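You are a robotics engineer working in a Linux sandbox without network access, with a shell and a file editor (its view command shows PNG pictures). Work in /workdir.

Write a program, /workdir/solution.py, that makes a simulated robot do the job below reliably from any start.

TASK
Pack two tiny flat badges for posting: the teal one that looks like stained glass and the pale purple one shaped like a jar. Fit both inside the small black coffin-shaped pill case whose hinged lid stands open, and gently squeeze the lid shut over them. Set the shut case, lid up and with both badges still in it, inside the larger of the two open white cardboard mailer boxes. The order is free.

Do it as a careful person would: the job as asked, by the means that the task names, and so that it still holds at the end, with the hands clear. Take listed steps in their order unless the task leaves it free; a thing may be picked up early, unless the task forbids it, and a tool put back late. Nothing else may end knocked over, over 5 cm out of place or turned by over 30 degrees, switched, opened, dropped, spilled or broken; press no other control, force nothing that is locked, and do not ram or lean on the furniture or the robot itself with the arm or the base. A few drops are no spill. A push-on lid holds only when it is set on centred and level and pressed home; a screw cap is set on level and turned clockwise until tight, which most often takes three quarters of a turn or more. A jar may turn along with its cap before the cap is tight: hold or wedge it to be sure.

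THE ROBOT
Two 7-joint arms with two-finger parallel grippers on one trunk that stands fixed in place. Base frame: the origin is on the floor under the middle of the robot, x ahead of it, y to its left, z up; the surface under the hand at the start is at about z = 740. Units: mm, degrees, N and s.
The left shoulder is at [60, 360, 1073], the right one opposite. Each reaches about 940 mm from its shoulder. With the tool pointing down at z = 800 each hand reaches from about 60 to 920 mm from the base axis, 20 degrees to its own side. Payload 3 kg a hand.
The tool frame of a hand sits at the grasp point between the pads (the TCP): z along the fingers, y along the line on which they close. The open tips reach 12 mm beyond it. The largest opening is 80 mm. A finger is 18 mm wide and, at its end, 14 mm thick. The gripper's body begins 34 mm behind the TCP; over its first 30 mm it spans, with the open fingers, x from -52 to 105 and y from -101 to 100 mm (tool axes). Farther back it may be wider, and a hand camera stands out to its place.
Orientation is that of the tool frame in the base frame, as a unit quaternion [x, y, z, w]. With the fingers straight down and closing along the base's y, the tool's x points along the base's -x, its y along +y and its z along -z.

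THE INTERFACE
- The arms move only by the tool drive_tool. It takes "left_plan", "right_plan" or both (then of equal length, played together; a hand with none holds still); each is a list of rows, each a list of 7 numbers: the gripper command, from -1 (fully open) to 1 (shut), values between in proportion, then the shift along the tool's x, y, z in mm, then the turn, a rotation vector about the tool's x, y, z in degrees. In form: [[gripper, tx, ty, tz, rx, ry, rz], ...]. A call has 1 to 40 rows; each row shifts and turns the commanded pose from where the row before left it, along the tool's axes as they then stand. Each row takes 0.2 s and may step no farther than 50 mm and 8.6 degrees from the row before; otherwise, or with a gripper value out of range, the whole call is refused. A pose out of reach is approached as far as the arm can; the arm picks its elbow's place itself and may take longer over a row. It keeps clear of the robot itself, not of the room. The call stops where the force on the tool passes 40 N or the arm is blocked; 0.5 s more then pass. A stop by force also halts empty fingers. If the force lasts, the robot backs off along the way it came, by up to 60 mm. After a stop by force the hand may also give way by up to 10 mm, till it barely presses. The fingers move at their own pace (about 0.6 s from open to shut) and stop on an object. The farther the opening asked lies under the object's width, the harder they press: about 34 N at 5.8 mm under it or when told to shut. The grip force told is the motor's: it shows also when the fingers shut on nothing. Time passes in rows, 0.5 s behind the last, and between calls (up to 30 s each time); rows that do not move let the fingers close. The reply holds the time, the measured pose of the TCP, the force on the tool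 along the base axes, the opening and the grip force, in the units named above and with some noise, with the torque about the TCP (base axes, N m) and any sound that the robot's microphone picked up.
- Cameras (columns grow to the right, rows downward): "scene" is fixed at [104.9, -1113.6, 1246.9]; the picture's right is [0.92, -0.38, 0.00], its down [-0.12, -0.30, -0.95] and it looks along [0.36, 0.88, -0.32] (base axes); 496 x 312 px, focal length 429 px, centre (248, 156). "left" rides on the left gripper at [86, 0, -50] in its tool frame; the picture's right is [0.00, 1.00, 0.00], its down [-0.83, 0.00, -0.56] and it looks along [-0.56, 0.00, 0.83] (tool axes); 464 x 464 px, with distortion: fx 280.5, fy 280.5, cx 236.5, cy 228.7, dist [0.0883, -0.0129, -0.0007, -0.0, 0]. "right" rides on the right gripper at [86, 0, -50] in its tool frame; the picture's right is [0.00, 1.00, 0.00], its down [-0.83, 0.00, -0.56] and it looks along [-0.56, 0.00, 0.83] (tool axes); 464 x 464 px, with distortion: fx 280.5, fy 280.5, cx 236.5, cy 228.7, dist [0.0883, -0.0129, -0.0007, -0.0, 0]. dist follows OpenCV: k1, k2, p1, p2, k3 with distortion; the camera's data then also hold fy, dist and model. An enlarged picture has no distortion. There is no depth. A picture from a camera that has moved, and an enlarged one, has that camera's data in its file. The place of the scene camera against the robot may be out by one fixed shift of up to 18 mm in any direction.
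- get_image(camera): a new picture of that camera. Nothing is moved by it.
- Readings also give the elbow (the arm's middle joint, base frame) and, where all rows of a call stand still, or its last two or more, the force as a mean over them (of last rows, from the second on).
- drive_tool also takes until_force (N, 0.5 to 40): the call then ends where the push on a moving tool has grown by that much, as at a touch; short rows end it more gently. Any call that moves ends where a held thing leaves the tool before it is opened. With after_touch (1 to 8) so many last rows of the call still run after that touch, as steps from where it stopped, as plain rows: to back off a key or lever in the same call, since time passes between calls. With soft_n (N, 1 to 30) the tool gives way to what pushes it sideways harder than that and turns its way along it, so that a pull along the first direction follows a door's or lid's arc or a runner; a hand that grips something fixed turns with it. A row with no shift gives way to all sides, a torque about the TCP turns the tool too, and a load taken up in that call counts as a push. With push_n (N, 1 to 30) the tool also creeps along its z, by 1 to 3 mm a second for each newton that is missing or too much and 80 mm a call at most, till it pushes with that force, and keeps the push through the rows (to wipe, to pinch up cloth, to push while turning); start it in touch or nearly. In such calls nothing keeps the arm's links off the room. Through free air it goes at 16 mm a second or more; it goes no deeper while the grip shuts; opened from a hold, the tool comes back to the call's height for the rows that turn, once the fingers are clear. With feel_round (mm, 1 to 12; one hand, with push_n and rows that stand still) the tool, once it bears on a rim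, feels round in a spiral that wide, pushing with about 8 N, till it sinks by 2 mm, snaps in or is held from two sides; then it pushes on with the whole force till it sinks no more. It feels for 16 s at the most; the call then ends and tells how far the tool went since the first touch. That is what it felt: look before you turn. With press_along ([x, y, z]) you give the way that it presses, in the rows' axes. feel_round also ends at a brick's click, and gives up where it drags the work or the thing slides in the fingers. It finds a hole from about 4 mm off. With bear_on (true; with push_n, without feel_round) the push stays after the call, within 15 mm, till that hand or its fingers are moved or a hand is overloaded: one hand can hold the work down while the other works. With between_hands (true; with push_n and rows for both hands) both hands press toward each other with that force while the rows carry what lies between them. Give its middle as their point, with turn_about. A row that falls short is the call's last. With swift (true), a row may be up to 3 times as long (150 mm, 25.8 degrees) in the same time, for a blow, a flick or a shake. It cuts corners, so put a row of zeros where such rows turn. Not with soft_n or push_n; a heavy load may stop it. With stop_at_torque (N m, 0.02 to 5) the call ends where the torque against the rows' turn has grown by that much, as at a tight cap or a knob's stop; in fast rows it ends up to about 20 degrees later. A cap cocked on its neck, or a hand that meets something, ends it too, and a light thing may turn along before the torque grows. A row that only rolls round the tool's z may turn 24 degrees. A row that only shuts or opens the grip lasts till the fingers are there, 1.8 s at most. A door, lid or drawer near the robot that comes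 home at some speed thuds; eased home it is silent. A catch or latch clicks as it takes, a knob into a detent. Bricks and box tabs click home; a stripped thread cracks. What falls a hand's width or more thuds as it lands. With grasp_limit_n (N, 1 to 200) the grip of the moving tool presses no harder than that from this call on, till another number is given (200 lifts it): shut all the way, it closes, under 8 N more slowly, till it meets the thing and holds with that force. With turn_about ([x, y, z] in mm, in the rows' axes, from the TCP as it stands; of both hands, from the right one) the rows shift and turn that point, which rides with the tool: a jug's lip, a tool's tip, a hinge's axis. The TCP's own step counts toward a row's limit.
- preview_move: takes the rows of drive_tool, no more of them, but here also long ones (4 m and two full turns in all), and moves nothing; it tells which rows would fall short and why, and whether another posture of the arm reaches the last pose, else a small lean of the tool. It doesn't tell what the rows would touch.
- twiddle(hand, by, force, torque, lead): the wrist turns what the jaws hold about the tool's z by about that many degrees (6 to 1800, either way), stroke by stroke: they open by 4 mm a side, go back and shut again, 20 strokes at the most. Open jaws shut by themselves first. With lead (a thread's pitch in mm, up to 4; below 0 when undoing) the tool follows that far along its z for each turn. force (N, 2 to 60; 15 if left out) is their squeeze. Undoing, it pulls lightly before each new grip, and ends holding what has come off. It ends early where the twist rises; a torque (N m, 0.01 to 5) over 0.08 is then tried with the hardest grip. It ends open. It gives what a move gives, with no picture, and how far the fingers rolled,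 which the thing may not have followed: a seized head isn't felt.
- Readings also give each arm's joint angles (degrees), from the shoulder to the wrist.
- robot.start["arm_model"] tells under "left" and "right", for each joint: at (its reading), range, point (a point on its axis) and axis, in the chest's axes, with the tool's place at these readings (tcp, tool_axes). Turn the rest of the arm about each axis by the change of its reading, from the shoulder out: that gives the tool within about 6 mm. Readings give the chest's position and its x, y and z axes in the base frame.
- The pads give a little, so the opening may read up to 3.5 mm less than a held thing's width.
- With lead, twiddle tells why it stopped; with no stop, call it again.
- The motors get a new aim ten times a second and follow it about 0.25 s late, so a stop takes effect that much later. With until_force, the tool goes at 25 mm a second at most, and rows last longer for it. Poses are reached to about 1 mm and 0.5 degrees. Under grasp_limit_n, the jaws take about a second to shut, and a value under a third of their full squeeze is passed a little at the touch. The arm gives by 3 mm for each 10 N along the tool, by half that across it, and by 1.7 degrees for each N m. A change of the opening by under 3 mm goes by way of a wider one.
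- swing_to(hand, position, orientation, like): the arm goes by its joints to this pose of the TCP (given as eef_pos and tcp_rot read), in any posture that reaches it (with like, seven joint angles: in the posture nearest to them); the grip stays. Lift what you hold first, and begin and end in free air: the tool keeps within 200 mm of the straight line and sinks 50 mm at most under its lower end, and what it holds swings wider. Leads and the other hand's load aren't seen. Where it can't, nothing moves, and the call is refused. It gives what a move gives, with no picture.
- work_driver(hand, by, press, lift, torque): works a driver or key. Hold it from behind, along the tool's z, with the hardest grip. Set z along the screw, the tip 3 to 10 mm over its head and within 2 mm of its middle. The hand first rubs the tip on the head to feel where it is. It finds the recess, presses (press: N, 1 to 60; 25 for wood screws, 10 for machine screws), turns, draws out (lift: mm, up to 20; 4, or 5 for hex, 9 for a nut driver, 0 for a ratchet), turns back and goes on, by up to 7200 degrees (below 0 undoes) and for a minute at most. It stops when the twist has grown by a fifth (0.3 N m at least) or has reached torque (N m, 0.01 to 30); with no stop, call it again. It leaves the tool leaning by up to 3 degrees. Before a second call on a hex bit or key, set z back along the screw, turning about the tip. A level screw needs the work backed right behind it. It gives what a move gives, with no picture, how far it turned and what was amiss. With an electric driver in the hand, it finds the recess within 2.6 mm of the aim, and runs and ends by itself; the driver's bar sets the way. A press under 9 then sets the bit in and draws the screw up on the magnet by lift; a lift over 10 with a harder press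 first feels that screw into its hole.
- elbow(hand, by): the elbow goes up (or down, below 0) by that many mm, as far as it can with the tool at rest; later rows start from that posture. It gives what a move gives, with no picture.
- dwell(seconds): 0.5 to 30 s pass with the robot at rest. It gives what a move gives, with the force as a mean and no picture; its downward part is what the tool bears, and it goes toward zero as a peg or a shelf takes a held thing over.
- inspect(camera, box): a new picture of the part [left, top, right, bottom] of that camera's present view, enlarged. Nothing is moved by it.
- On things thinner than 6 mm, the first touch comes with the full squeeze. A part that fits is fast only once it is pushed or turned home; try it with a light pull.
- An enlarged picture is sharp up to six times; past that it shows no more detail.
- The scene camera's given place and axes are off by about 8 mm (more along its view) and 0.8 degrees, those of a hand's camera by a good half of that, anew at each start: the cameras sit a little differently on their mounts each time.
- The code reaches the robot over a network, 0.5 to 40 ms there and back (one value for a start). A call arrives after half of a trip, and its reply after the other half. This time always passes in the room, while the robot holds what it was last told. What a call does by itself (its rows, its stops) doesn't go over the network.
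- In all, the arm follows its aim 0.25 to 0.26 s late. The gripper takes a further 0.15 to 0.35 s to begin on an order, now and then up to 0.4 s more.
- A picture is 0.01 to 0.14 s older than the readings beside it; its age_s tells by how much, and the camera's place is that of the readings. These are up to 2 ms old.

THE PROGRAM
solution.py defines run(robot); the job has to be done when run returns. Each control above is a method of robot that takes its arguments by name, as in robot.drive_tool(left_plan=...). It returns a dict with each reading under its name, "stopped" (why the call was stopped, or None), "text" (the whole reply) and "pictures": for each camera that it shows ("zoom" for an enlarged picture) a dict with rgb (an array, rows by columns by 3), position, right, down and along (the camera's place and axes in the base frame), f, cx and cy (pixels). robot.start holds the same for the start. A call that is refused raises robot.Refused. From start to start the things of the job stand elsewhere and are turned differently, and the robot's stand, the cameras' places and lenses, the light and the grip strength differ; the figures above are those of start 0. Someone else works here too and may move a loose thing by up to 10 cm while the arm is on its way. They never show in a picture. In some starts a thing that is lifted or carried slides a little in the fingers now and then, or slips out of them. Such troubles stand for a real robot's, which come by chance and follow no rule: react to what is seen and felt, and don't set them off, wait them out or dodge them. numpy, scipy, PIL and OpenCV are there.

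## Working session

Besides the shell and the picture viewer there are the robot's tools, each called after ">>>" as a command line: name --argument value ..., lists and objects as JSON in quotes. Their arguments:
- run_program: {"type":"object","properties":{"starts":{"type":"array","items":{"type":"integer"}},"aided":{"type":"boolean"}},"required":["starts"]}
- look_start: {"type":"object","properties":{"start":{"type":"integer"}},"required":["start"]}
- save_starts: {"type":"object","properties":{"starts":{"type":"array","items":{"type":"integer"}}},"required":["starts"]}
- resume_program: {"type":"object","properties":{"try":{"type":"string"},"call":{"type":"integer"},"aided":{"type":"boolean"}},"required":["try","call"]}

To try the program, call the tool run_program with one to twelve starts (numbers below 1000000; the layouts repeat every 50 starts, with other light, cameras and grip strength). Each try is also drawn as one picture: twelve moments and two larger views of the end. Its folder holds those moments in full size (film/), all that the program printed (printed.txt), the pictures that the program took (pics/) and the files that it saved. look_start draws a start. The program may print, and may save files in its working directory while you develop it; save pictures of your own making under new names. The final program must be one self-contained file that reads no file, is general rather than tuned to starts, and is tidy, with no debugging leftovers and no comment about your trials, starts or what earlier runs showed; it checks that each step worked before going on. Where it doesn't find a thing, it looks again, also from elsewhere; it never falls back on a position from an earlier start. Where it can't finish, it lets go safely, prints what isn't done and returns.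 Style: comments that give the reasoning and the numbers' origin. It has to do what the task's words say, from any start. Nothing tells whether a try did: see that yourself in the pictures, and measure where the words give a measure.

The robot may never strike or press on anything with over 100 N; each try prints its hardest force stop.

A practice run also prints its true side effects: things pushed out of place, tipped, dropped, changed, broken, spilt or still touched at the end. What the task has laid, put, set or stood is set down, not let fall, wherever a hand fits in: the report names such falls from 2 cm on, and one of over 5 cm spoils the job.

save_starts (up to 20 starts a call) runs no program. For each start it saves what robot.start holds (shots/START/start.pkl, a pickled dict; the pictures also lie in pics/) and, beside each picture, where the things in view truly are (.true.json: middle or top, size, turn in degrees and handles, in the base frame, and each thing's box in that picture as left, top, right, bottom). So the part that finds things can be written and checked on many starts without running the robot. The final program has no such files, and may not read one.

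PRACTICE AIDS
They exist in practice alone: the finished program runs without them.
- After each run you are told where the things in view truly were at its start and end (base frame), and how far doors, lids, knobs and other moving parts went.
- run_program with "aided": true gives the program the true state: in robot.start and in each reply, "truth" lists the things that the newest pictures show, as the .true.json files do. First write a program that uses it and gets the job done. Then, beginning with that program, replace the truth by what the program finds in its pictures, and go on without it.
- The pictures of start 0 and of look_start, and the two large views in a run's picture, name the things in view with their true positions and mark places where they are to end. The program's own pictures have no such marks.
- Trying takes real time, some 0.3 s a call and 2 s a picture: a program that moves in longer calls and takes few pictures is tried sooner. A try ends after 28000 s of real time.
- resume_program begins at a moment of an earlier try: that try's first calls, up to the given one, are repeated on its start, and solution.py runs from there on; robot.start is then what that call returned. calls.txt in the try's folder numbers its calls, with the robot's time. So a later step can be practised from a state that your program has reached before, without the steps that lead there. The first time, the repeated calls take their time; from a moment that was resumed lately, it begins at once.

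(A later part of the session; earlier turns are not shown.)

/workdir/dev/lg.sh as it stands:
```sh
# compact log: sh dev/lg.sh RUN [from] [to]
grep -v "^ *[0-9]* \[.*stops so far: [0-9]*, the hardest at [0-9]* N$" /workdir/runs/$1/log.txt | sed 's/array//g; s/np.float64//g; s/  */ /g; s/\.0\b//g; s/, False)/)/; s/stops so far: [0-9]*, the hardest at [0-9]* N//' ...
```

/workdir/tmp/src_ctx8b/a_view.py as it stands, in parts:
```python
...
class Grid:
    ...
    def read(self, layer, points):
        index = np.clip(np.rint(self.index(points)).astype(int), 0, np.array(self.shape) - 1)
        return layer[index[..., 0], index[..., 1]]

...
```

```bash
cd /workdir && cat src/e_hand.py
```

```text
# ---------------------------------------------------------------- the hands

# Where each camera looks the table over from, at z = 1090: x, y, and the tool's yaw and pitch.
# The spots lie about 100 mm apart and out of line, so that edges of any direction show parallax.
SURVEY = {
    "left": ((330, 200, -20, 15), (420, 90, 0, 25), (340, -30, -20, 12), (480, -20, 20, 18),
             (520, 130, 0, 25), (620, 70, -20, 18), (620, 230, -70, 25), (740, 70, -110, 25),
             (740, 210, -90, 25), (500, 280, -50, 20)),
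    "right": ((330, -400, 20, 15), (420, -290, 0, 25), (340, -150, 25, 12), (450, -50, 45, 18),
              (540, -130, 0, 25), (560, -270, -20, 18), (650, -160, 20, 15), (750, -130, 110, 25),
              (780, -300, 95, 25), (650, -400, 60, 22), (500, -450, 30, 20)),
}


@dataclass
class Load:
    """What a hand holds: its name, the way it was taken, where from, its corners in the tool
    frame, the opening under which it cannot be between the pads, and a picture of the grip."""

    name: str
    way: Way
    origin: np.ndarray
    shape: np.ndarray
    least_gap: float
    picture: View
    unsure: bool = False  # it has slid or knocked against something, and must be taken anew

    def slid(self, view):
        """How far it has slid along the tool's x since the grip, by the pattern on its top;
        None if that pattern no longer shows. The oval badge may also roll between the pads."""
        def pattern(view, half, rolled):
            log = np.log(view.rgb.astype(np.float32) + 10)
            log += 2 * (log - log.mean(axis=2, keepdims=True))  # gloss changes the tint the least
            detail = blurred(log, 0.7) - blurred(log, 2.5)
            # With the contrast evened out, a shadow's edge counts no more than a printed line.
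            detail /= np.sqrt(blurred((detail ** 2).mean(axis=2), 2.5) + 0.04 ** 2)[..., None]
            return view.flatten(detail, Grid(-half, half, 0.5), self.shape[:, 2].min(),
                                axes=view.axes @ turn("z", rolled), origin=view.tcp)

        half = (0.35 * np.ptp(self.shape[:, :2], axis=0)).clip(0, 20)
        field = pattern(view, half + [14, 2], 0)
        match = np.max([cv2.matchTemplate(field, pattern(self.picture, half, rolled), cv2.TM_CCOEFF_NORMED)
                        for rolled in range(-24, 25, 6)], axis=(0, 2))
        return match.argmax() * 0.5 - 14 if match.max() > 0.33 else None


class Dropped(Stuck):
    """The hand's load has left the fingers."""

    def __init__(self, load, where):
        super().__init__(f"the {load.name} slipped out of the fingers")
        self.load, self.where = load, where


class Hand:
    """One arm with its gripper and its camera."""

    def __init__(self, robot, name):
        self.robot, self.name = robot, name
        self.side = 1 if name == "left" else -1
        self.shoulder = np.add(robot.start["chest position"], robot.start["arm_model"][name]["point"][0])
        # The right hand rests farther out: the left one may have to work in front of its shoulder.
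        self.rest = Pose(np.array([420.0, 480.0 if name == "left" else -620.0, 1080.0]))
        self.mount, self.load, self.levellings = None, None, 0
        self.read(robot.start)
        self.aim = self.pose

    def read(self, reply):
        axes = Rotation.from_quat(reply[f"{self.name}_tcp_rot"]).as_matrix()
        yaw, pitch, roll = Rotation.from_matrix(axes @ np.diag([-1, 1, -1])).as_euler("ZYX", degrees=True)
        self.pose = self.unwound(Pose(np.array(reply[f"{self.name}_eef_pos"], float), yaw, pitch, -roll,
                                      reply[f"{self.name}_finger_gap"]))

    def easy_yaw(self, point):
        """The tool's yaw with the last joint in the middle of its range of 164 degrees each way."""
        return bearing(point - self.shoulder) - 45 * self.side

    def unwound(self, pose):
        middle = self.easy_yaw(pose.tcp)
        return replace(pose, yaw=middle + wrapped(pose.yaw - middle))

    def stretch(self, pose):
        """How far the wrist is from the shoulder at pose."""
        along = pose.axes[:, 2]
        back = self.shoulder - pose.tcp + WRIST_BEHIND * along
        return np.hypot(back @ along, np.linalg.norm(np.cross(back, along)) - WRIST_BESIDE)

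    def spare_reach(self, pose):
        """How many mm the arm has to spare at pose; below 0 also if the last joint lacks range."""
        if abs(wrapped(pose.yaw - self.easy_yaw(pose.tcp))) > 142:
            return -100.0
        stretch = self.stretch(pose)
        return min(ARM_LENGTH - stretch, stretch - ARM_FOLDED + ELBOW_PLAY)

    def unfolded(self, pose):
        """The pose, leaned away from the shoulder if the elbow would otherwise meet its stop.
        Only down at the table, where the fingers must stay as planned, does it count on its play."""
        least = ARM_FOLDED - np.interp(pose.tcp[2], (TABLE + 20, TABLE + 50), (ELBOW_PLAY, 0))
        ahead, aside, _ = heading(bearing(pose.tcp - self.shoulder) - pose.yaw)
        leans = (replace(pose, pitch=pose.pitch + by * ahead, roll=pose.roll + by * aside)
                 for by in np.arange(0, 30, 0.5))
        return next((lean for lean in leans if self.stretch(lean) >= least), pose)

    def reaches(self, *poses, spare=7):
        return all(self.spare_reach(pose) > spare for pose in poses)

    def drive(self, *goals, step=45.0, **options):
        """Move straight through the goals, step mm a row, and come to rest. Gives the reply."""
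        rows, last = [], self.aim
        for goal in goals:
            grip = 1.0 if self.load else float(np.clip(1 - goal.gap / 40, -1, 1))
            for stage in map(self.unfolded, last.steps(self.unwound(goal), step)):
                for pose in last.steps(stage, step + 1):
                    spin = Rotation.from_matrix(last.axes.T @ pose.axes).as_rotvec(degrees=True)
                    rows.append([grip, *map(float, last.axes.T @ (pose.tcp - last.tcp)), *map(float, spin)])
                    last = pose
            rows.append([grip] + [0.0] * 6)  # the arm follows a row late and would cut the corner
        for first in range(0, len(rows), 40):
            reply = self.robot.drive_tool(**{f"{self.name}_plan": rows[first:first + 40]}, **options)
            if reply["stopped"]:
                break
        self.read(reply)
        # Rows count from the commanded pose, which the readings miss by a millimetre either way.
        arrived = np.linalg.norm(self.pose.tcp - last.tcp) < 10 and abs(self.pose.yaw - last.yaw) < 3
        trusted = np.linalg.norm(self.pose.tcp - last.tcp) < 2.5 and not reply["stopped"]
        self.aim = replace(self.pose.mixed(last, 0.5 * trusted), gap=last.gap)
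        if self.load and self.pose.gap < self.load.least_gap:
            load, self.load = self.load, None
            raise Dropped(load, self.pose.tcp)
        if not arrived and not (reply["stopped"] and "until_force" in options):
            raise Stuck(f"the {self.name} hand did not get to {last.tcp.round()}")
        return reply

    def ease(self, goal):
        """Go to goal at 25 mm/s, ready to stop at a touch; 3 N is five times the force's noise."""
        if self.drive(goal, step=5, until_force=3)["stopped"]:
            if self.load:
                self.load.unsure = True
            raise Stuck(f"the {self.name} hand met something at {self.pose.tcp.round()}")

    def touch_down(self, goal, early):
        """Feel for what the hand should come to rest on at goal, or up to early mm above it."""
        self.ease(goal.raised(early + 2))
        if not self.drive(goal.raised(-6), step=0.4, until_force=2)["stopped"]:
            raise Stuck(f"the {self.name} hand found nothing to rest on at {goal.tcp.round()}")

    def rub(self, *goals):
        """Slide what the fingertips rest on, bearing down with 5 N."""
        self.drive(*[goal.at_height(self.aim.tcp[2]) for goal in goals], step=3, push_n=5)

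    def set_gap(self, gap, **options):
        """Move only the fingers. They may begin up to 0.75 s late."""
        self.drive(*[replace(self.aim, gap=gap)] * 2, **options)

    def grip(self, name, way, spot, parts, force, gaps):
        """Shut on the thing at spot; the opening must then lie within gaps."""
        self.set_gap(0, grasp_limit_n=force)
        gap = self.pose.gap
        if not gaps[0] < gap < gaps[1]:
            self.set_gap(way.poses[0].gap)
            raise Stuck(f"the fingers shut to {gap} mm, which is not the {name}")
        shape = (np.vstack(parts) - self.pose.tcp) @ self.pose.axes
        self.load = Load(name, way, spot, shape, gaps[0], self.look())
        self.aim = replace(self.aim, gap=gap)

    def release(self):
        """Open by 5.5 mm: clear of the pads' give, and no wider, for there are walls near."""
        self.load = None
        self.set_gap(self.pose.gap + 5.5)

    def look(self):
        picture = self.robot.get_image(camera=self.name)["pictures"][self.name]
        mount = np.zeros(6) if self.mount is None else self.mount
        view = View(picture, mount, self.pose.tcp, self.pose.axes, self.pose.gap)
        if self.load:
            view.hide(self.load.shape)
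        return view

    def level(self, views, case):
        """The survey's pictures all look down, so they leave the camera's height open by up to
        5 mm. The open case, of known size and on the table, tells it; the mean of all looks counts."""
        fit, support = fit_outline(case_parts, case, (8, 8, 8, 8, 0), views,
                                   lambda view: darkness(view, case), 0.1, (5, 4, 2.5, 1.5))
        if support > 0.66:
            self.levellings += 1
            up = views[0].told_axes.T @ views[0].axes @ pointing_down(0, 20).T @ UP  # at the survey's pitch
            self.mount[:3] += up * (case[2] - fit[2]) / self.levellings

    def survey(self, shift):
        """Pictures from this hand's survey spots, all moved by shift. They go far above all things."""
        views = []
        for x, y, yaw, pitch in SURVEY[self.name]:
            self.drive(camera_at(np.array([x, y, 1090.0]) + shift, yaw, pitch))
            views.append(self.look())
        self.drive(self.rest)
        if self.mount is None:
            self.mount = calibrate(views)
        if self.mount is None:
            raise Stuck(f"the {self.name} camera's pictures show too little to calibrate it")
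        return views
```

```bash
cd /workdir && sed -n 1,250p src/f_job.py
```

```text
# ---------------------------------------------------------------- the job

CASE = "pill case"
SURVEY_SHIFTS = ((0, 0, 0), (-35, 40, 20), (-20, -40, -20))


class Job:
    """What is known of the things, and the steps that pack them."""

    def __init__(self, robot):
        self.left, self.right = Hand(robot, "left"), Hand(robot, "right")
        self.hands = [self.right, self.left]  # the right one first: the mailer is on its side
        self.room = self.case = self.box = None
        self.loose = {TEAL: None, JAR: None}  # the badges that are not in the case, and their spots
        self.shut = self.boxed = False
        self.lost_at = {}  # where each thing was last lost sight of
        self.missing = set()  # things to look round for there
        self.lost_at_case = set()  # badges that were last over the open case
        self.fallen = set()  # badges that may lie face down
        self.first_look = None  # the first survey's pictures, and the loose parts in them
        self.first_room = None
        self.map_in_doubt = False
        self.surveys = 0  # since the last step that worked
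        self.approach, self.failed = None, []  # the step's ways and tool yaw; those that went wrong

    # ------------------------------------------------------------ looking

    def survey(self):
        """Look the whole table over. If that does not help, the next survey does so from other spots."""
        shift = np.array(SURVEY_SHIFTS[self.surveys % len(SURVEY_SHIFTS)])
        self.surveys += 1
        for hand in self.hands:
            self.cross(hand, hand.rest)
        looks = {hand: hand.survey(shift * [1, hand.side, 1]) for hand in (self.left, self.right)}
        views = looks[self.left] + looks[self.right]
        case, score = find_case(views, [0 if self.shut else LID_OPEN])
        self.case = case if score > 0.68 else None  # other black things on the table get up to 0.64
        for hand in looks if self.case is not None and not self.shut else ():
            if len(close := nearest_views(looks[hand], case[:3], 4)) > 1:
                hand.level(close, case)
        for kind in self.loose:
            self.loose[kind] = self.seek_badge(kind, views)
        heights = HeightMap(views, self.loose_parts())
        self.room, self.box, self.map_in_doubt = Room(heights), find_box(views, heights), False
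        for kind in [kind for kind, badge in self.loose.items() if badge is None]:
            if self.first_look and not shift.any():
                self.loose[kind] = find_fallen(*self.first_look, views, self.loose_parts(), heights)
            if self.loose[kind] is None and kind in self.lost_at_case:
                print(f"The {kind} shows nowhere else, so it lies in the case, hidden or face down.")
                del self.loose[kind]
        if self.first_look is None:
            self.first_look, self.first_room = (views, self.loose_parts()), self.room

    def seek_badge(self, kind, views, near=None):
        """A badge by its print, or else by its back: a dark spot near where it was lost, on table
        that was bare at first. The shaded corners at the feet of other things are not."""
        badge = find_badge(views, kind, near)
        if badge is None and kind in self.lost_at:
            room = self.first_room.beside(self.loose_parts(but=kind))
            badge = find_badge(views, BACK, self.lost_at[kind],
                               lambda spot: room.around(np.r_[spot, TABLE][None]) > 7)
            self.fallen.add(kind)
        return badge

    def unknown(self):
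        things = {CASE: self.case, "mailer": self.box, **self.loose}
        held = [hand.load.name for hand in self.hands if hand.load]
        return [name for name, spot in things.items() if spot is None and name not in held]

    def loose_parts(self, but=None):
        parts = [] if self.case is None or but == CASE else case_parts(self.case)
        return parts + [part for kind, badge in self.loose.items() if badge is not None and kind != but
                        for part in badge_parts(badge)]

    def room_for(self, name, floor=TABLE):
        return self.room.beside(self.loose_parts(but=name), floor)

    def spot(self, name):
        return self.case if name == CASE else self.loose[name]

    def note(self, name, spot):
        if name == CASE:
            self.case = spot
        else:
            self.loose[name] = spot

    def lose(self, name, near):
        if name != CASE and self.case is not None and np.linalg.norm(near[:2] - self.case[:2]) < 30:
            self.lost_at_case.add(name)
        self.note(name, None)
        self.lost_at[name] = near
        self.missing.add(name)

    def sight(self, name, views, near):
        """Where the pictures show a badge or the case, at or round near; else None."""
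        if name == CASE:
            case, score = fit_case(views, near)
            if score < 0.8:  # the shut case fits nearly as well end for end, so the near fit has a lead
                case, score = max((case, score), find_case(views, [near[4]], near, near[2]),
                                  key=lambda fit: fit[1] + 0.1 * (fit[0] is case and score > 0.54))
            return case if score > 0.54 else None
        if len(views) > 1:
            return self.seek_badge(name, views, near)
        badge, score = measure_badge(views[0], near, near[2])
        # One picture gives the turn of so round a thing to 10 degrees only.
        if abs(wrapped(badge[3] - near[3], 180)) < 25:
            badge[3] = near[3]
        return badge if score > 0.6 else None

    def check_on(self, name, hand, spot):
        """Measure a thing from where the hand is now. Gives the picture."""
        view = hand.look()
        if name == CASE and spot[4] == LID_OPEN:
            hand.level([view], spot)
        self.note(name, self.sight(name, [view], spot))
        if self.spot(name) is None:
            self.lose(name, spot)
        return view

    def look_round(self, name):
        """Look for a thing from three sides round where it was."""
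        self.missing.remove(name)
        near = self.lost_at[name]
        hand = max(self.hands, key=lambda hand: (bool(hand.load), hand.spare_reach(
            Pose(near[:3], hand.easy_yaw(near[:3])))))
        views, toward = [], bearing(hand.shoulder - near[:3])
        for side, away in ((-70, 70), (0, 110), (70, 70)):
            place = np.r_[near[:2], 1030] + away * heading(toward + side)
            self.go(hand, camera_at(place, toward + 180 + side, 12))
            views.append(hand.look())
        if name != CASE and self.case is not None and any(lies_in(self.case, name, view) for view in views):
            del self.loose[name]
        elif name == CASE and self.shut and any(holds_case(self.box, view) for view in views):
            self.boxed = True
        else:
            self.note(name, self.sight(name, views, near))

    # ------------------------------------------------------------ moving

    def cross(self, hand, goal):
        """Up, across at the lowest height that leaves 15 mm of room all round, and down to goal."""
        goal = hand.unwound(goal)
        gap = hand.aim.gap if hand.load else goal.gap
        points = np.vstack([hand_points(round(gap))] + ([hand.load.shape] if hand.load else []))
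        room = self.room and self.room_for(None)
        corners = [hand.aim, goal]
        if hand.load and hand.load.name != CASE:
            middle = hand.aim.mixed(goal, 0.5)
            corners.insert(1, replace(middle, tcp=np.r_[detour(room, hand.aim.tcp, goal.tcp), middle.tcp[2]]))
        for z in itertools.count(min(hand.aim.tcp[2], goal.tcp[2]), 15):
            route = [pose.at_height(max(z, pose.tcp[2])) for pose in corners]
            if not hand.reaches(*map(hand.unfolded, way_through(route))):  # a lean swings the wrist wide
                route[1:-1] = [route[0].upright(), route[-1].upright()]
            if not room or all(room.around(pose.raised(-15).points(points)) >= 15 for pose in way_through(route)):
                break
        hand.drive(*route, step=30 if hand.load else 45)
        hand.drive(goal, step=25)

    def go(self, hand, goal):
        for other in self.hands:
            if other is not hand and np.linalg.norm(other.pose.tcp - other.rest.tcp) > 20:
                self.cross(other, other.rest)
        self.cross(hand, goal)

    def options(self, name, ways, spot, hands, margin):
        """Each (hand, way) that has room, the best first. One that went wrong before comes later:
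        another yaw gives another view, with the glare and the shadows elsewhere."""
        def merit(option):
            score, _, way = option
            return score - 3 * sum(tried is ways and abs(wrapped(way.at(spot)[0].yaw - yaw)) < 30
                                   for tried, yaw in filter(None, self.failed))

        options = open_ways(ways, spot, hands, self.room_for(name, spot[2]), margin)
        return [option[1:] for option in sorted(options, key=merit, reverse=True)]

    def choose(self, name, ways, spot, hands):
        for hand, way in self.options(name, ways, spot, hands, 2.0):
            return hand, way
        self.map_in_doubt = True
        raise Stuck(f"no hand has room at the {name}")

    def home_in(self, name, hand, ways, way):
        """Come down over a thing. It is measured from where the camera sees it best, and just
        before the fingers get there a last look makes sure of it. Gives its spot and that look."""
        spot = self.spot(name)
        self.go(hand, way.at(spot)[0].raised(HOVER))
        self.approach = (ways, hand.aim.yaw)
        if name != CASE and spot[2] > TABLE:  # it does not stand out from its ground; the grip will tell
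            return spot, None
        self.check_on(name, hand, spot)
        seen = self.spot(name)
        if seen is None or np.linalg.norm(seen[:2] - spot[:2]) > 5 or abs(wrapped(seen[3] - spot[3])) > 4:
            raise Stuck(f"the {name} is not where it was")
        hand.ease(way.at(seen)[0].raised(LOW_HOVER))
        view = hand.look()
        if name == CASE and case_shows([view], seen) < 0.42 or (
                name != CASE and measure_badge(view, seen, seen[2])[1] < 0.5):
            self.lose(name, seen)
            raise Stuck(f"the {name} is no longer under the hand")
        return seen, view

    def rise(self, hand, by=HOVER):
        """Straight up, slowly at first, while the fingers are among things."""
        hand.drive(hand.aim.raised(25), step=8)
        hand.drive(hand.aim.raised(by - 25), step=20)

    # ------------------------------------------------------------ the steps

    def suits(self, case, margin):
        """Whether all that is left to do can be done with the case at this spot."""
        needs = [(LIFT_WAYS, [self.right])] + [(SQUEEZE_WAYS, self.hands)] * (not self.shut)
        if not all(is_open(ways, case, hands, self.room, margin) for ways, hands in needs):
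            return False
        return all(self.packers(kind, case, margin) or self.cornered(kind, case) for kind in self.loose)

    def cornered(self, kind, case):
        """Whether a badge cannot be gripped wherever the case is, and the case at that spot
        does not hinder nudging it."""
        badge = self.loose[kind]
        if badge is None or is_open(BADGE_WAYS, badge, self.hands, self.room.beside([], badge[2]), 4):
            return False
        return (is_open(NUDGE_WAYS, badge, self.hands, self.room.beside(case_parts(case)), 4)
                or not is_open(NUDGE_WAYS, badge, self.hands, self.room, 4))

    def packers(self, kind, case, margin=2.0):
        """The hands that can bring this badge into the case at that spot."""
        holders = [hand for hand in self.hands if hand.load and hand.load.name == kind]
        hands = [hand for hand in holders or self.hands if is_open(LAY_WAYS, case, [hand], self.room, margin)]
        if holders or not hands:
            return hands
        room = self.room.beside(case_parts(case), self.loose[kind][2])
        return [hand for hand in hands if is_open(BADGE_WAYS, self.loose[kind], [hand], room, min(margin, 4))]

    def in_the_open(self, badge):
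        """Whether a badge at this spot is out of the case's way and easy to take."""
        return (self.case is None or np.linalg.norm(badge[:2] - self.case[:2]) > 110) and is_open(
            BADGE_WAYS, badge, [self.right], self.room.beside([], badge[2]), 12)

    def cramped(self):
        """Whether the case has to be moved before the work can go on."""
        if self.shut:
            return not is_open(LIFT_WAYS, self.case, self.hands, self.room, 2.0)
        return not self.suits(self.case, 5)

    def way_to_slide(self):
        """How to slide the case to where there is room to work on it, or None. If the fingers cannot
        get in along the open tray, one finger first pulls it out of its corner; it may turn as it comes."""
        room = self.room_for(CASE)
```

```bash
cd /workdir && sed -n 251,500p src/f_job.py; cat dev/trace.py
```

```text
        def steerable(spot, margin):
            return all(is_open(CAGE_WAYS, spot + [0, 0, 0, turned, 0], self.hands, room, margin)
                       for turned in (-20, 0, 20))

        means = [(PRESS_WAYS, [0], self.suits) if self.shut else (CAGE_WAYS, range(-120, 121, 12), self.suits)]
        if not self.shut and not is_open(CAGE_WAYS, self.case, self.hands, room, 12):
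            means.append((HOOK_WAYS, [0], steerable))
        for (ways, turns, will_do), margin in itertools.product(means, (14, 9)):
            options = self.options(CASE, ways, self.case, self.hands, 3.0)[:12]
            if plan := plan_drag(self.case, options, room, turns, lambda spot: will_do(spot, margin)):
                return ways, *plan
        return None

    def slide_case(self, ways, hand, way, track, lead):
        case, _ = self.home_in(CASE, hand, ways, way)
        entry = way.at(case)[0]
        if self.shut:
            hand.touch_down(entry, early=2)
            hand.rub(*[way.at(spot)[0] for spot in track])
        else:
            hand.ease(entry)
            hand.set_gap(way.poses[-1].gap)
            for spot in track:
                hand.ease(way.at(spot + lead)[-1])
                self.case = spot
            hand.set_gap(entry.gap)
        self.rise(hand)
        self.check_on(CASE, hand, track[-1])
        if self.case is not None and np.abs(placed(CASE_FOOT, self.case) - placed(CASE_FOOT, case)).max() < 4:
            raise Stuck("the case did not follow the fingers")

    def fetch_badge(self):
        """Take a badge that can go straight into the case, or else one that the other hand can
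        put down in the open. Failing that, one has to be nudged out of its corner."""
        choices = [(kind, self.packers(kind, self.case)) for kind in self.loose]
        choices += [(kind, self.hands) for kind, badge in self.loose.items() if not self.in_the_open(badge)]
        for kind, hands in choices:
            for hand, way in self.options(kind, BADGE_WAYS, self.loose[kind], hands, 3.0):
                return self.pick_badge(kind, hand, way)
        return self.nudge_badge(next(iter(self.loose)))

    def nudge_badge(self, kind):
        badge = self.loose[kind]
        packers = [hand for hand in self.hands if is_open(LAY_WAYS, self.case, [hand], self.room, 2.0)]
        options = self.options(kind, NUDGE_WAYS, badge, self.hands, 2.0)[:24]
        plan = plan_nudge(badge, options, self.room_for(kind), packers)
        if plan is None or badge[2] > TABLE:
            self.map_in_doubt = True
            raise Stuck(f"no hand has room at the {kind}")
        hand, way, goal = plan
        pose = way.at(badge)[0]
        self.go(hand, pose.raised(LOW_HOVER))
        self.approach = (NUDGE_WAYS, hand.aim.yaw)
        self.lose(kind, badge)  # afterwards it is measured anew
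        hand.touch_down(pose, early=2)
        if hand.pose.tcp[2] < pose.tcp[2] - 1.9:  # the bare table is 2.5 lower, the thinner badge 0.5
            raise Stuck(f"the {kind} is not under the fingertips")
        hand.rub(way.at(goal)[0])
        self.rise(hand)

    def pick_badge(self, kind, hand, way):
        direct = hand in self.packers(kind, self.case)
        badge, _ = self.home_in(kind, hand, BADGE_WAYS, way)
        self.lose(kind, badge)  # if the grip fails, it has to be looked for
        hand.touch_down(way.at(badge)[0], early=2 if badge[2] == TABLE else 6)
        # 10 N hold 3 g with ease. A badge is 19 to 24 mm between the pads, less their give.
        hand.grip(kind, way, badge, badge_parts(badge), 10, (13, 27))
        self.missing.remove(kind)
        self.lost_at_case.discard(kind)
        held = measure_badge(hand.load.picture, badge, badge[2])[0] if badge[2] == TABLE else badge
        off_middle = abs((held[:3] - hand.pose.tcp) @ hand.pose.axes[:, 0]) > 5.5
        hand.load.unsure = off_middle or not direct
        self.rise(hand, 40)

    def lay_badge(self, hand):
        kind = hand.load.name
        _, way = self.choose(CASE, LAY_WAYS, self.case, [hand])
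        case, view = self.home_in(CASE, hand, LAY_WAYS, way)
        slid = hand.load.slid(view)
        if slid is None and kind in self.fallen:  # its back is plain
            slid = 0.0
        if slid is None or abs(slid) > 3.5:
            hand.load.unsure = True
            raise Stuck(f"the {kind} has slid in the fingers")
        # The badge and the fingers have 3.5 mm to spare each way, so they share the correction.
        pose = way.at(case)[0]
        pose = replace(pose, tcp=pose.tcp - pose.axes[:, 0] * slid / 2)
        hand.touch_down(pose, early=7)  # it may come to lie on the other badge
        hand.release()
        del self.loose[kind]
        self.rise(hand)
        view = self.check_on(CASE, hand, case)
        if self.case is not None and not lies_in(self.case, kind, view):
            self.lose(kind, case[:4])
            raise Stuck(f"the {kind} does not show in the case")

    def squeeze_lid(self):
        hand, way = self.choose(CASE, SQUEEZE_WAYS, self.case, self.hands)
        case, _ = self.home_in(CASE, hand, SQUEEZE_WAYS, way)
        side = np.sign(way.poses[0].roll)
        hand.ease(way.at(case)[0])
        # The low finger stays put while the other closes in small steps; the catch takes near 36.
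        for gap in (72, 65, 58, 52, 47, 42, 38, 34, 31, 28):
            pose = squeezing(side, gap).at(case)
            clicked = "click" in hand.drive(pose, pose, step=2, grasp_limit_n=12)["text"]
            if clicked:
                break
        hand.set_gap(hand.pose.gap + 10)
        self.rise(hand)
        self.check_on(CASE, hand, np.r_[case[:4], 0])
        if self.case is None:
            self.lost_at[CASE] = np.r_[case[:4], 0 if clicked else LID_OPEN]
        self.shut = clicked
        if not clicked:
            raise Stuck("the lid did not click")

    def lift_case(self):
        reachable = is_open(LIFT_WAYS, self.case, [self.right], self.room, 2.0)
        hand, way = self.choose(CASE, LIFT_WAYS, self.case, [self.right] if reachable else self.hands)
        case, _ = self.home_in(CASE, hand, LIFT_WAYS, way)
        hand.ease(way.at(case)[0])
        hand.grip(CASE, way, case, case_parts(case), 20, (30, 46))  # it is 40.6 wide there
        self.case = None
        self.rise(hand, 40)

    def stow_case(self, hand):
        def best_pose(slid):
            options = list(stow_ways(self.box, hand.load, slid, hand))
            if not options:
                raise Stuck("the hand cannot bring the case into the mailer")
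            return max(options, key=lambda option: option[0])[1].at(self.box)

        slid = 0.0
        self.go(hand, best_pose(slid).raised(125))
        for height in (125, 80):  # the case over the flaps, and between them
            hand.ease(best_pose(slid).raised(height))
            view = hand.look()
            box, support = fit_box([view], self.box)
            if support < 0.5 or np.linalg.norm(box[:2] - self.box[:2]) > 8:
                self.box = None
                raise Stuck("the mailer is not where it was")
            self.box, slid = box, hand.load.slid(view)
            if slid is None or abs(slid) > 10:
                hand.load.unsure = True
                raise Stuck("the case has slid in the fingers")
        pose = best_pose(slid)
        hand.ease(pose.raised(55))
        hand.touch_down(pose, early=6)
        hand.release()
        self.rise(hand, 125)
        self.boxed = holds_case(self.box, hand.look())
        if not self.boxed:
            self.lose(CASE, np.r_[self.box[:2], TABLE, self.box[3], 0])

    def put_down(self, hand):
        """Set the load on free table, near where it was taken from."""
        load, room = hand.load, self.room_for(hand.load.name)

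        def will_do(spot):
            if not is_open([load.way], spot, [hand], room, 9):
                return False
            if load.name == CASE:
                return room.around(placed(CASE_FOOT, spot)) > 10 and self.suits(spot, 9)
            return room.around(spot[None, :3]) > 40 and self.in_the_open(spot)

        spot = next(filter(will_do, spots_round(load.origin, 320, (0, -45, 45, 90), room, 30)), load.origin)
        pose = load.way.at(spot)[0]
        self.go(hand, pose.raised(40))
        hand.touch_down(pose, early=20)
        hand.release()
        self.note(load.name, spot)
        self.rise(hand)
        self.check_on(load.name, hand, spot)

    def can_deliver(self, hand):
        if self.unknown() or hand.load.unsure:
            return False
        return hand is self.right if hand.load.name == CASE else hand in self.packers(hand.load.name, self.case)

    def next_step(self):
        holder = next((hand for hand in self.hands if hand.load), None)
        if self.missing:
            return self.look_round(min(self.missing))
        if holder and not self.can_deliver(holder):
            return self.put_down(holder)
        if not holder and (self.unknown() or self.map_in_doubt):
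            return self.survey()
        if holder and holder.load.name == CASE:
            self.stow_case(holder)
        elif holder:
            self.lay_badge(holder)
        elif self.cramped() and (plan := self.way_to_slide()):
            self.slide_case(*plan)
        elif self.shut:
            self.lift_case()
        elif self.loose:
            self.fetch_badge()
        else:
            self.squeeze_lid()
        self.surveys = 0

    def finish(self):
        """Work until the case is in the mailer, or trying again no longer helps. After a setback
        the next step follows from what is known then."""
        for _ in range(60):
            self.approach = None
            try:
                self.next_step()
            except Stuck as why:
                print(f"Setback: {why}.")
                self.failed.append(self.approach)
                if isinstance(why, Dropped):
                    self.lose(why.load.name, np.r_[why.where[:2], TABLE, why.load.origin[3:]])
            if self.boxed or len(self.failed) > 15 or self.surveys > len(SURVEY_SHIFTS):
                return

    def clear_hands(self):
        for hand in self.hands:
            try:
                if hand.load:
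                    self.put_down(hand)
                self.cross(hand, hand.rest)
            except Stuck as why:
                print(f"Could not clear the {hand.name} hand: {why}.")


def run(robot):
    job = Job(robot)
    job.finish()
    job.clear_hands()
    undone = [] if job.boxed else [f"the {name} was not found" for name in job.unknown()]
    undone += [f"the {kind} is not in the case" for kind in job.loose]
    undone += ["the lid is not shut"] * (not job.shut) + ["the case is not in the mailer"] * (not job.boxed)
    print("Not done: " + "; ".join(undone) + "." if undone else "Done.")


# ======== development trace (not part of the program)
import pickle as _pk, time as _tm
np.set_printoptions(suppress=True,precision=1,linewidth=220)
_T={}; _N=[0]
def _log(*a):
    with open('log.txt','a') as f: print(*a,file=f)
class _Spy:
    def __init__(s,r): s.r=r; s.start=r.start
    def __getattr__(s,n):
        f=getattr(s.r,n)
        def g(**k):
            r=f(**k); _N[0]+=1
            for e in (r.get('truth') or []): _T[e['name']]=e
            if n=='drive_tool':
                h='left' if 'left_plan' in k else 'right'; ex=[l for l in r['text'].split('\n') if not l.startswith(("left_","right_","chest","time","stops so","left joints","right joints"))]
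                ex=[l[:22]+'..touch' if 'as much as was asked' in l else l for l in ex]
                with open('moves.txt','a') as o: print(_N[0],r['time_s'],h[0],len(k[h+'_plan']),r[h+'_eef_pos'],r[h+'_finger_gap'],r[h+'_grasp_force'],r[h+'_ft_force'],*ex,file=o)
                if ex: _log('     ',_N[0],r[h+'_eef_pos'],r[h+'_finger_gap'],*ex)
            return r
        return g
def _tr(name):
    e=_T.get({CASE:'hinged pill case',TEAL:'stained glass badge',JAR:'skull jar badge'}[name])
    return e and (e['centre'],e['yaw'],e.get('tilt'),name==CASE and _T.get('pill case lid',{}).get('now')) or ''
def _wrap(cls,n,after=None,before=True):
    f=getattr(cls,n) if cls else globals()[n]
    def g(*a,**k):
        if before: _log(f'#{_N[0]}',n,*[getattr(x,'name',x) for x in a[1:] if isinstance(x,(str,Hand))])
        try: r=f(*a,**k)
        except Stuck as e:
            if before: _log('   !!',e)
            raise
        if after: after(r,*a,**k)
        return r
    setattr(cls,n,g) if cls else globals().__setitem__(n,g)
def _save(tag,*x): _pk.dump(x,open(f'{_N[0]:03d}_{tag}.pkl','wb'))
def _slim(v):
    d=dict(v.__dict__); d.pop('grey'); d['mount']=d['mount'].copy(); return d
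for _n in 'look_round slide_case nudge_badge pick_badge lay_badge squeeze_lid lift_case stow_case put_down'.split(): _wrap(Job,_n)
_wrap(None,'holds_case',lambda r,b,v:(_log('   in box',r,_tr(CASE)),_save('inbox',_slim(v),b)),False)
_wrap(Job,'survey',lambda r,j:_log('  ',j.case,j.loose,j.box))
def _sg(r,j,name,views,near):
    _log(f'   {_N[0]} sight',name,r,'' if r is None or name!=CASE else round(fit_case(views,r,(1.5,))[1],2),_tr(name)); _save('sight',name,[_slim(v) for v in views],near,r,_tr(name))
_wrap(Job,'sight',_sg,False)
_wrap(Job,'choose',lambda r,j,name,ways,spot,*a:_log('   way',r[0].name,r[1].poses[0].yaw,r[1].poses[0].pitch,r[1].poses[0].roll,r[1].poses[0].gap,round(j.room_for(name,spot[2]).clearance(*r[1].at(spot)))),False)
_wrap(None,'plan_drag',lambda r,*a:_log('   drag',r and (r[0].name,r[1].poses[0].yaw,r[1].poses[0].pitch,r[1].poses[0].roll,r[1].poses[0].gap,r[2][-1],r[3][:2])),False)
_wrap(None,'plan_nudge',lambda r,*a:_log('   nudge',r and (r[0].name,r[1].poses[0].yaw,r[1].poses[0].pitch,r[1].drawback,r[2])),False)
_wrap(Job,'home_in',lambda r,j,name,h,ways,w:ways is BADGE_WAYS and _log('   way',w.poses[0].yaw,w.poses[0].pitch,w.poses[0].gap),False)
_wrap(None,'lies_in',lambda r,*a:_log('   lies_in',r,_tr(a[1])),False)
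_wrap(None,'fit_box',lambda r,v,*a:len(v)==1 and (_log(f'   {_N[0]} box',r),_save('box',_slim(v[0]),a[0])),False)
_wrap(Load,'slid',lambda r,l,v:(_log('   slid',r),_save('slid',_slim(l.picture),_slim(v),l.shape)),False)
_wrap(Hand,'grip',lambda r,h,*a:_log('   grip',h.pose.tcp,h.pose.gap),False)
_wrap(None,'find_fallen',lambda r,*a:_log('   fallen',r),False)
_wrap(Hand,'level',lambda r,h,v,c:_log('   level',h.name,h.levellings,h.mount[:3]),False)
_hm=HeightMap.__init__
def _h(s,views,loose):
    _hm(s,views,loose); _save('map',s.top,s.bare); _save('survey',[_slim(v) for v in views],loose)
HeightMap.__init__=_h
_run=run
def run(robot): _run(_Spy(robot))
```

```bash
cd /workdir && cat dev/ed.py; awk '{ if (length($0) > 110) print FILENAME": "FNR": "length($0) }' src/*.py; python -m pyflakes --version 2>&1 | head -1; python - <<'E'
import re,ast,glob
src=''.join(open(f).read() for f in sorted(glob.glob('src/*.py')))
t=ast.parse(src)
names=set()
for n in ast.walk(t):
    if isinstance(n,(ast.FunctionDef,ast.ClassDef)): names.add(n.name)
    elif isinstance(n,ast.Name) and isinstance(n.ctx,ast.Store): names.add(n.id)
    elif isinstance(n,ast.Attribute) and isinstance(n.ctx,ast.Store): names.add(n.attr)
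    elif isinstance(n,ast.arg): names.add(n.arg)
    elif isinstance(n,ast.alias): names.add(n.asname or n.name)
for x in sorted(names):
    if len(re.findall(r'\b'+x+r'\b',src))<2: print('once',x)
# unused locals
for f in ast.walk(t):
    if isinstance(f,ast.FunctionDef):
        st={n.id for n in ast.walk(f) if isinstance(n,ast.Name) and isinstance(n.ctx,ast.Store)}|{a.arg for a in f.args.args}
        ld={n.id for n in ast.walk(f) if isinstance(n,ast.Name) and isinstance(n.ctx,ast.Load)}
        u=st-ld-{'_','self','cls'}
        if u: print(f.name,u)
E
cat runs/031_start187/printed.txt; ls runs/031_start187 | head -30; tail -2 runs/031_start187/calls.txt | cut -c1-200
```

```text
def sub(f,a,b):
    s=open(f).read(); assert s.count(a)==1,(f,s.count(a),a); open(f,'w').write(s.replace(a,b))
def cut(f,a,b,new):
    s=open(f).read(); i=s.index(a); j=s.index(b,i) if b else len(s); open(f,'w').write(s[:i]+new+s[j:])
A,B,C,D,E,F=['/workdir/src/'+n+'.py' for n in ('a_view','b_map','c_find','d_plan','e_hand','f_job')]
src/c_find.py: 135: 114
src/d_plan.py: 290: 115
src/d_plan.py: 316: 111
src/f_job.py: 156: 114
src/f_job.py: 256: 111
src/f_job.py: 429: 112
python3.13: No module named pyflakes
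Setback: the jar badge slipped out of the fingers.
Setback: the jar badge does not show in the case.
The jar badge shows nowhere else, so it lies in the case, hidden or face down.
Done.
048_map.pkl
048_survey.pkl
051_sight.pkl
061_sight.pkl
066_sight.pkl
076_sight.pkl
079_sight.pkl
090_sight.pkl
092_slid.pkl
098_sight.pkl
101_sight.pkl
117_sight.pkl
137_sight.pkl
142_sight.pkl
153_sight.pkl
155_slid.pkl
161_sight.pkl
170_sight.pkl
218_map.pkl
218_survey.pkl
221_sight.pkl
235_sight.pkl
238_sight.pkl
249_box.pkl
249_slid.pkl
251_box.pkl
251_slid.pkl
258_inbox.pkl
calls.txt
film
261 427.3 s drive_tool
262 428.2 s drive_tool
```

```bash
cd /workdir && for s in 203 205; do echo "=== $s"; sh dev/lg.sh 031_start$s | grep -v level | grep -v lies_in | cut -c1-170 | head -70; done; ls -ld --time-style=full-iso runs/031* | awk '{print $7,$9}'; df -h . | tail -1; du -sh runs
```

```text
=== 203
#0 survey
 [627.6 121. 740. 295.5 115. ] {'teal badge': ([ 529.6, -319.6, 740. , 6.8]), 'jar badge': ([430.2, -8.2, 740. , 69.9])} [ 750.5 -159.5 761. 47.8]
 drag ('right', 180, 0, 0, 6, ([619.6, 137. , 740. , 307.5, 115. ]), ([-0.3, 0.7]))
#48 slide_case right
 51 sight pill case [627.7 121.8 740. 295.7 115. ] 0.99 ([628, 120, 748], -58, 0, 115)
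 !! the pill case is no longer under the hand
#53 look_round pill case
 64 sight pill case [553.5 153.9 740. 267.1 115. ] 0.91 ([553, 152, 748], -86, 0, 115)
#64 nudge_badge teal badge
 nudge ('right', 90, 0, 0, ([ 529.6, -343.6, 740. , 66.8]))
 70 [528.5, -318.5, 755.2] 0 stopped in row 11 (rig..touch
#73 look_round teal badge
 82 sight teal badge [ 531.7 -341.6 740. 62.1] ([532, -342, 741], -119, 0)
 drag None
 drag None
 drag ('left', 0, 0, 0, 80, ([585.5, 153.9, 740. , 267.1, 115. ]), ([15.9, 0. ]))
#82 slide_case left
 87 sight pill case [553.2 154. 740. 267. 115. ] 0.8 ([553, 152, 748], -86, 0, 115)
 97 sight pill case [584.3 153. 740. 275.6 115. ] 0.63 ([579, 151, 748], -79, 0, 115)
#97 pick_badge teal badge right
 102 sight teal badge [ 532.1 -342.4 740. 62.1] ([532, -342, 741], -119, 0)
 way 0 0 38
 106 [532.7, -342.9, 752.5] 37.9 stopped in row 12 (rig..touch
 grip [ 533. -342.4 752.4] 18.5
#110 lay_badge right
 way right 178 0 0 26 16
 113 sight pill case [579.1 152.6 740. 274.6 115. ] 0.96 ([579, 151, 748], -79, 0, 115)
 !! the pill case is not where it was
#113 lay_badge right
 way right 178 0 0 26 10
 116 sight pill case [579. 153. 740. 274.7 115. ] 0.92 ([579, 151, 748], -79, 0, 115)
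 slid 0
 120 [584.7, 153.5, 755.6] 18.5 stopped in row 25 (rig..touch
 124 sight pill case [579.1 152.8 740. 274.7 115. ] 0.93 ([579, 151, 748], -79, 0, 115)
#124 nudge_badge jar badge
 nudge ('right', 15, -4, 2, ([414.2, -32.2, 740. , 69.9]))
 128 [431.4, -8, 754.6] 0.3 stopped in row 13 (rig..touch
#131 look_round jar badge
 140 sight jar badge [413.9 -29.8 740. -23.5] ([414, -30, 741], -11, 0)
#140 nudge_badge jar badge
 nudge ('left', 285, 0, 0, ([413.9, -45.8, 740. , -63.5]))
 146 [415.5, -30.2, 754.2] 0.3 stopped in row 14 (lef..touch
#149 look_round jar badge
 158 sight jar badge [413.4 -44.6 740. -56.6] ([414, -45, 741], -47, 0)
#158 pick_badge jar badge left
 161 sight jar badge [413.6 -43.7 740. -56.6] ([414, -45, 741], -47, 0)
 way 0 5 38
 165 [413.4, -44.4, 753.3] 38.4 stopped in row 9 (left..touch
 grip [413.3 -44.3 753.3] 15.9
#169 lay_badge left
 way left -2 0 0 26 10
 172 sight pill case [578.8 153. 740. 274.3 115. ] 0.9 ([579, 151, 748], -79, 0, 115)
 slid 0
 176 [585.6, 153, 758.3] 15.9 stopped in row 19 (lef..touch
 180 sight pill case [579.2 152.9 740. 274.3 115. ] 0.91 ([579, 151, 748], -79, 0, 115)
#180 squeeze_lid
 way right -85 0 25 80 25
 185 sight pill case [578.1 153.7 740. 274.5 115. ] 0.78 ([579, 151, 748], -79, 0, 115)
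 194 [591.9, 148.1, 767.3] 42.2 heard: click
 198 sight pill case [578.4 156. 740. 278.7 0. ] 0.78 ([578, 154, 748], -75, 0, 0)
#198 lift_case
 way right 81 0 0 58 43
 201 sight pill case [578.2 155.7 740. 278.4 0. ] 0.82 ([578, 154, 748], -75, 0, 0)
 grip [583.7 158.4 762.1] 40.1
#208 stow_case right
 212 box (([ 750.2, -159.8, 760.9, 47.8]), (0.9736842105263158))
 slid -0.5
 214 box (([ 750.7, -160.1, 761.1, 47.8]), (0.8985507246376812))
 slid 0
 217 [754.8, -155.2, 797.7] 40.1 stopped in row 21 (rig..touch
=== 205
#0 survey
 [516.4 89.8 740. 312.4 115. ] {'teal badge': ([ 324. , -184.7, 740. , 84.7]), 'jar badge': ([398.4, -29. , 740. , 18.9])} [ 700.7 -159.5 760.9 47.7]
 drag ('right', 180, 0, 0, 6, ([516.4, 105.8, 740. , 324.4, 115. ]), ([0. , 0.9]))
#48 slide_case right
 51 sight pill case [515.2 89.8 740. 312.7 115. ] 0.94 ([517, 89, 748], -41, 0, 115)
 61 sight pill case [514.6 104. 740. 326.4 115. ] 0.8 ([516, 103, 748], -27, 0, 115)
#61 nudge_badge teal badge
 nudge ('right', 60, -4, 2, ([ 348. , -184.7, 740. , 24.7]))
 65 [325.6, -184.9, 755.8] 0 stopped in row 11 (rig..touch
#68 look_round teal badge
 79 sight teal badge [ 345.8 -183. 740. 19.5] ([345, -183, 741], -158, 0)
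#79 pick_badge teal badge right
 84 sight teal badge [ 344.4 -182.8 740. 19.5] ([345, -183, 741], -158, 0)
 way 0 0 38
 88 [344.8, -182.2, 752.4] 38.2 stopped in row 12 (rig..touch
 grip [ 344.8 -182.3 752.4] 18.2
#92 lay_badge right
 way right 178 0 0 26 15
 95 sight pill case [514.4 104. 740. 326.7 115. ] 0.65 ([516, 103, 748], -27, 0, 115)
 slid 0.5
 99 [516.7, 108.8, 755.9] 18.2 stopped in row 25 (rig..touch
 103 sight pill case [514.4 104. 740. 326.7 115. ] 0.71 ([516, 103, 748], -27, 0, 115)
#103 nudge_badge jar badge
 nudge ('left', 285, 0, 0, ([374.4, -45. , 740. , -41.1]))
 109 [398.4, -28.8, 754.3] 0 stopped in row 15 (lef..touch
#112 look_round jar badge
 121 sight jar badge [375.5 -45.3 740. -27.3] ([375, -46, 741], 166, 0)
#121 pick_badge jar badge right
 126 sight jar badge [374. -44.5 740. -27.3] ([375, -46, 741], 166, 0)
 way -15 5 38
 130 [374.3, -44.7, 752.8] 38.4 stopped in row 14 (rig..touch
 grip [374.2 -44.7 752.8] 15.8
#134 lay_badge right
 way right 178 0 0 26 17
 135 [380.8, -40.4, 868] 0.2 stopped in row 7 (right hand): the held thing left the tool; the commanded pose is now the measured one
 !! the jar badge slipped out of the fingers
#135 look_round jar badge
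 146 sight jar badge [372.1 -43.9 740. -40.5] ([372, -44, 741], 153, 0)
#146 pick_badge jar badge left
 149 sight jar badge [371.5 -43.6 740. -40.5] ([372, -44, 741], 153, 0)
 way -15 5 38
 153 [372.4, -44.4, 753.1] 37.3 stopped in row 14 (lef..touch
 grip [372.4 -44.4 753.2] 15.9
#157 lay_badge left
 way left 178 0 0 26 17
 160 sight pill case [515.6 104. 740. 326.6 115. ] 0.72 ([516, 103, 748], -27, 0, 115)
 slid 3
 164 [518.2, 111, 758.2] 15.9 stopped in row 17 (lef..touch
 168 sight pill case [515.9 103.8 740. 326.6 115. ] 0.77 ([516, 103, 748], -27, 0, 115)
#168 squeeze_lid
 way left -85 0 25 80 18
 171 sight pill case [515.1 103.9 740. 326.3 115. ] 0.83 ([516, 103, 748], -27, 0, 115)
 180 [528.1, 112.1, 768.1] 41.9 heard: click
 184 sight pill case [512.2 103.3 740. 327.3 0. ] 0.84 ([513, 103, 748], -26, 0, 0.1)
#184 lift_case
 way right 81 0 0 58 22
 189 sight pill case [511.3 104. 740. 327. 0. ] 0.85 ([513, 103, 748], -26, 0, 0.1)
 grip [512.6 109.6 762.2] 40
 195 [512.5, 109.4, 786.9] 1.8 stopped in row 5 (right hand): the held thing left the tool; the commanded pose is now the measured one
 !! the pill case slipped out of the fingers
#195 look_round pill case
 in box False ([513, 104, 748], -25, 0, -0)
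 in box False ([513, 104, 748], -25, 0, -0)
 in box False ([513, 104, 748], -25, 0, -0)
 206 sight pill case [512.3 105. 740. 328.6 0. ] 0.85 ([513, 104, 748], -25, 0, -0)
#206 lift_case
 way right -99 0 0 58 21
 211 sight pill case [511.7 105. 740. 328.9 0. ] 0.82 ([513, 104, 748], -25, 0, -0)
 grip [512.4 110.3 762.6] 40.2
#218 stow_case right
17:10:36.123367956 runs/031_start185
17:10:17.779367182 runs/031_start186
17:12:08.923371870 runs/031_start187
17:12:11.927371997 runs/031_start188
17:08:29.247362605 runs/031_start189
17:11:10.523369407 runs/031_start203
17:12:09.783371907 runs/031_start205
17:09:10.491364344 runs/031_start276
/dev/vda        252G  9.0G   73G  12% /
7.2G	runs
```

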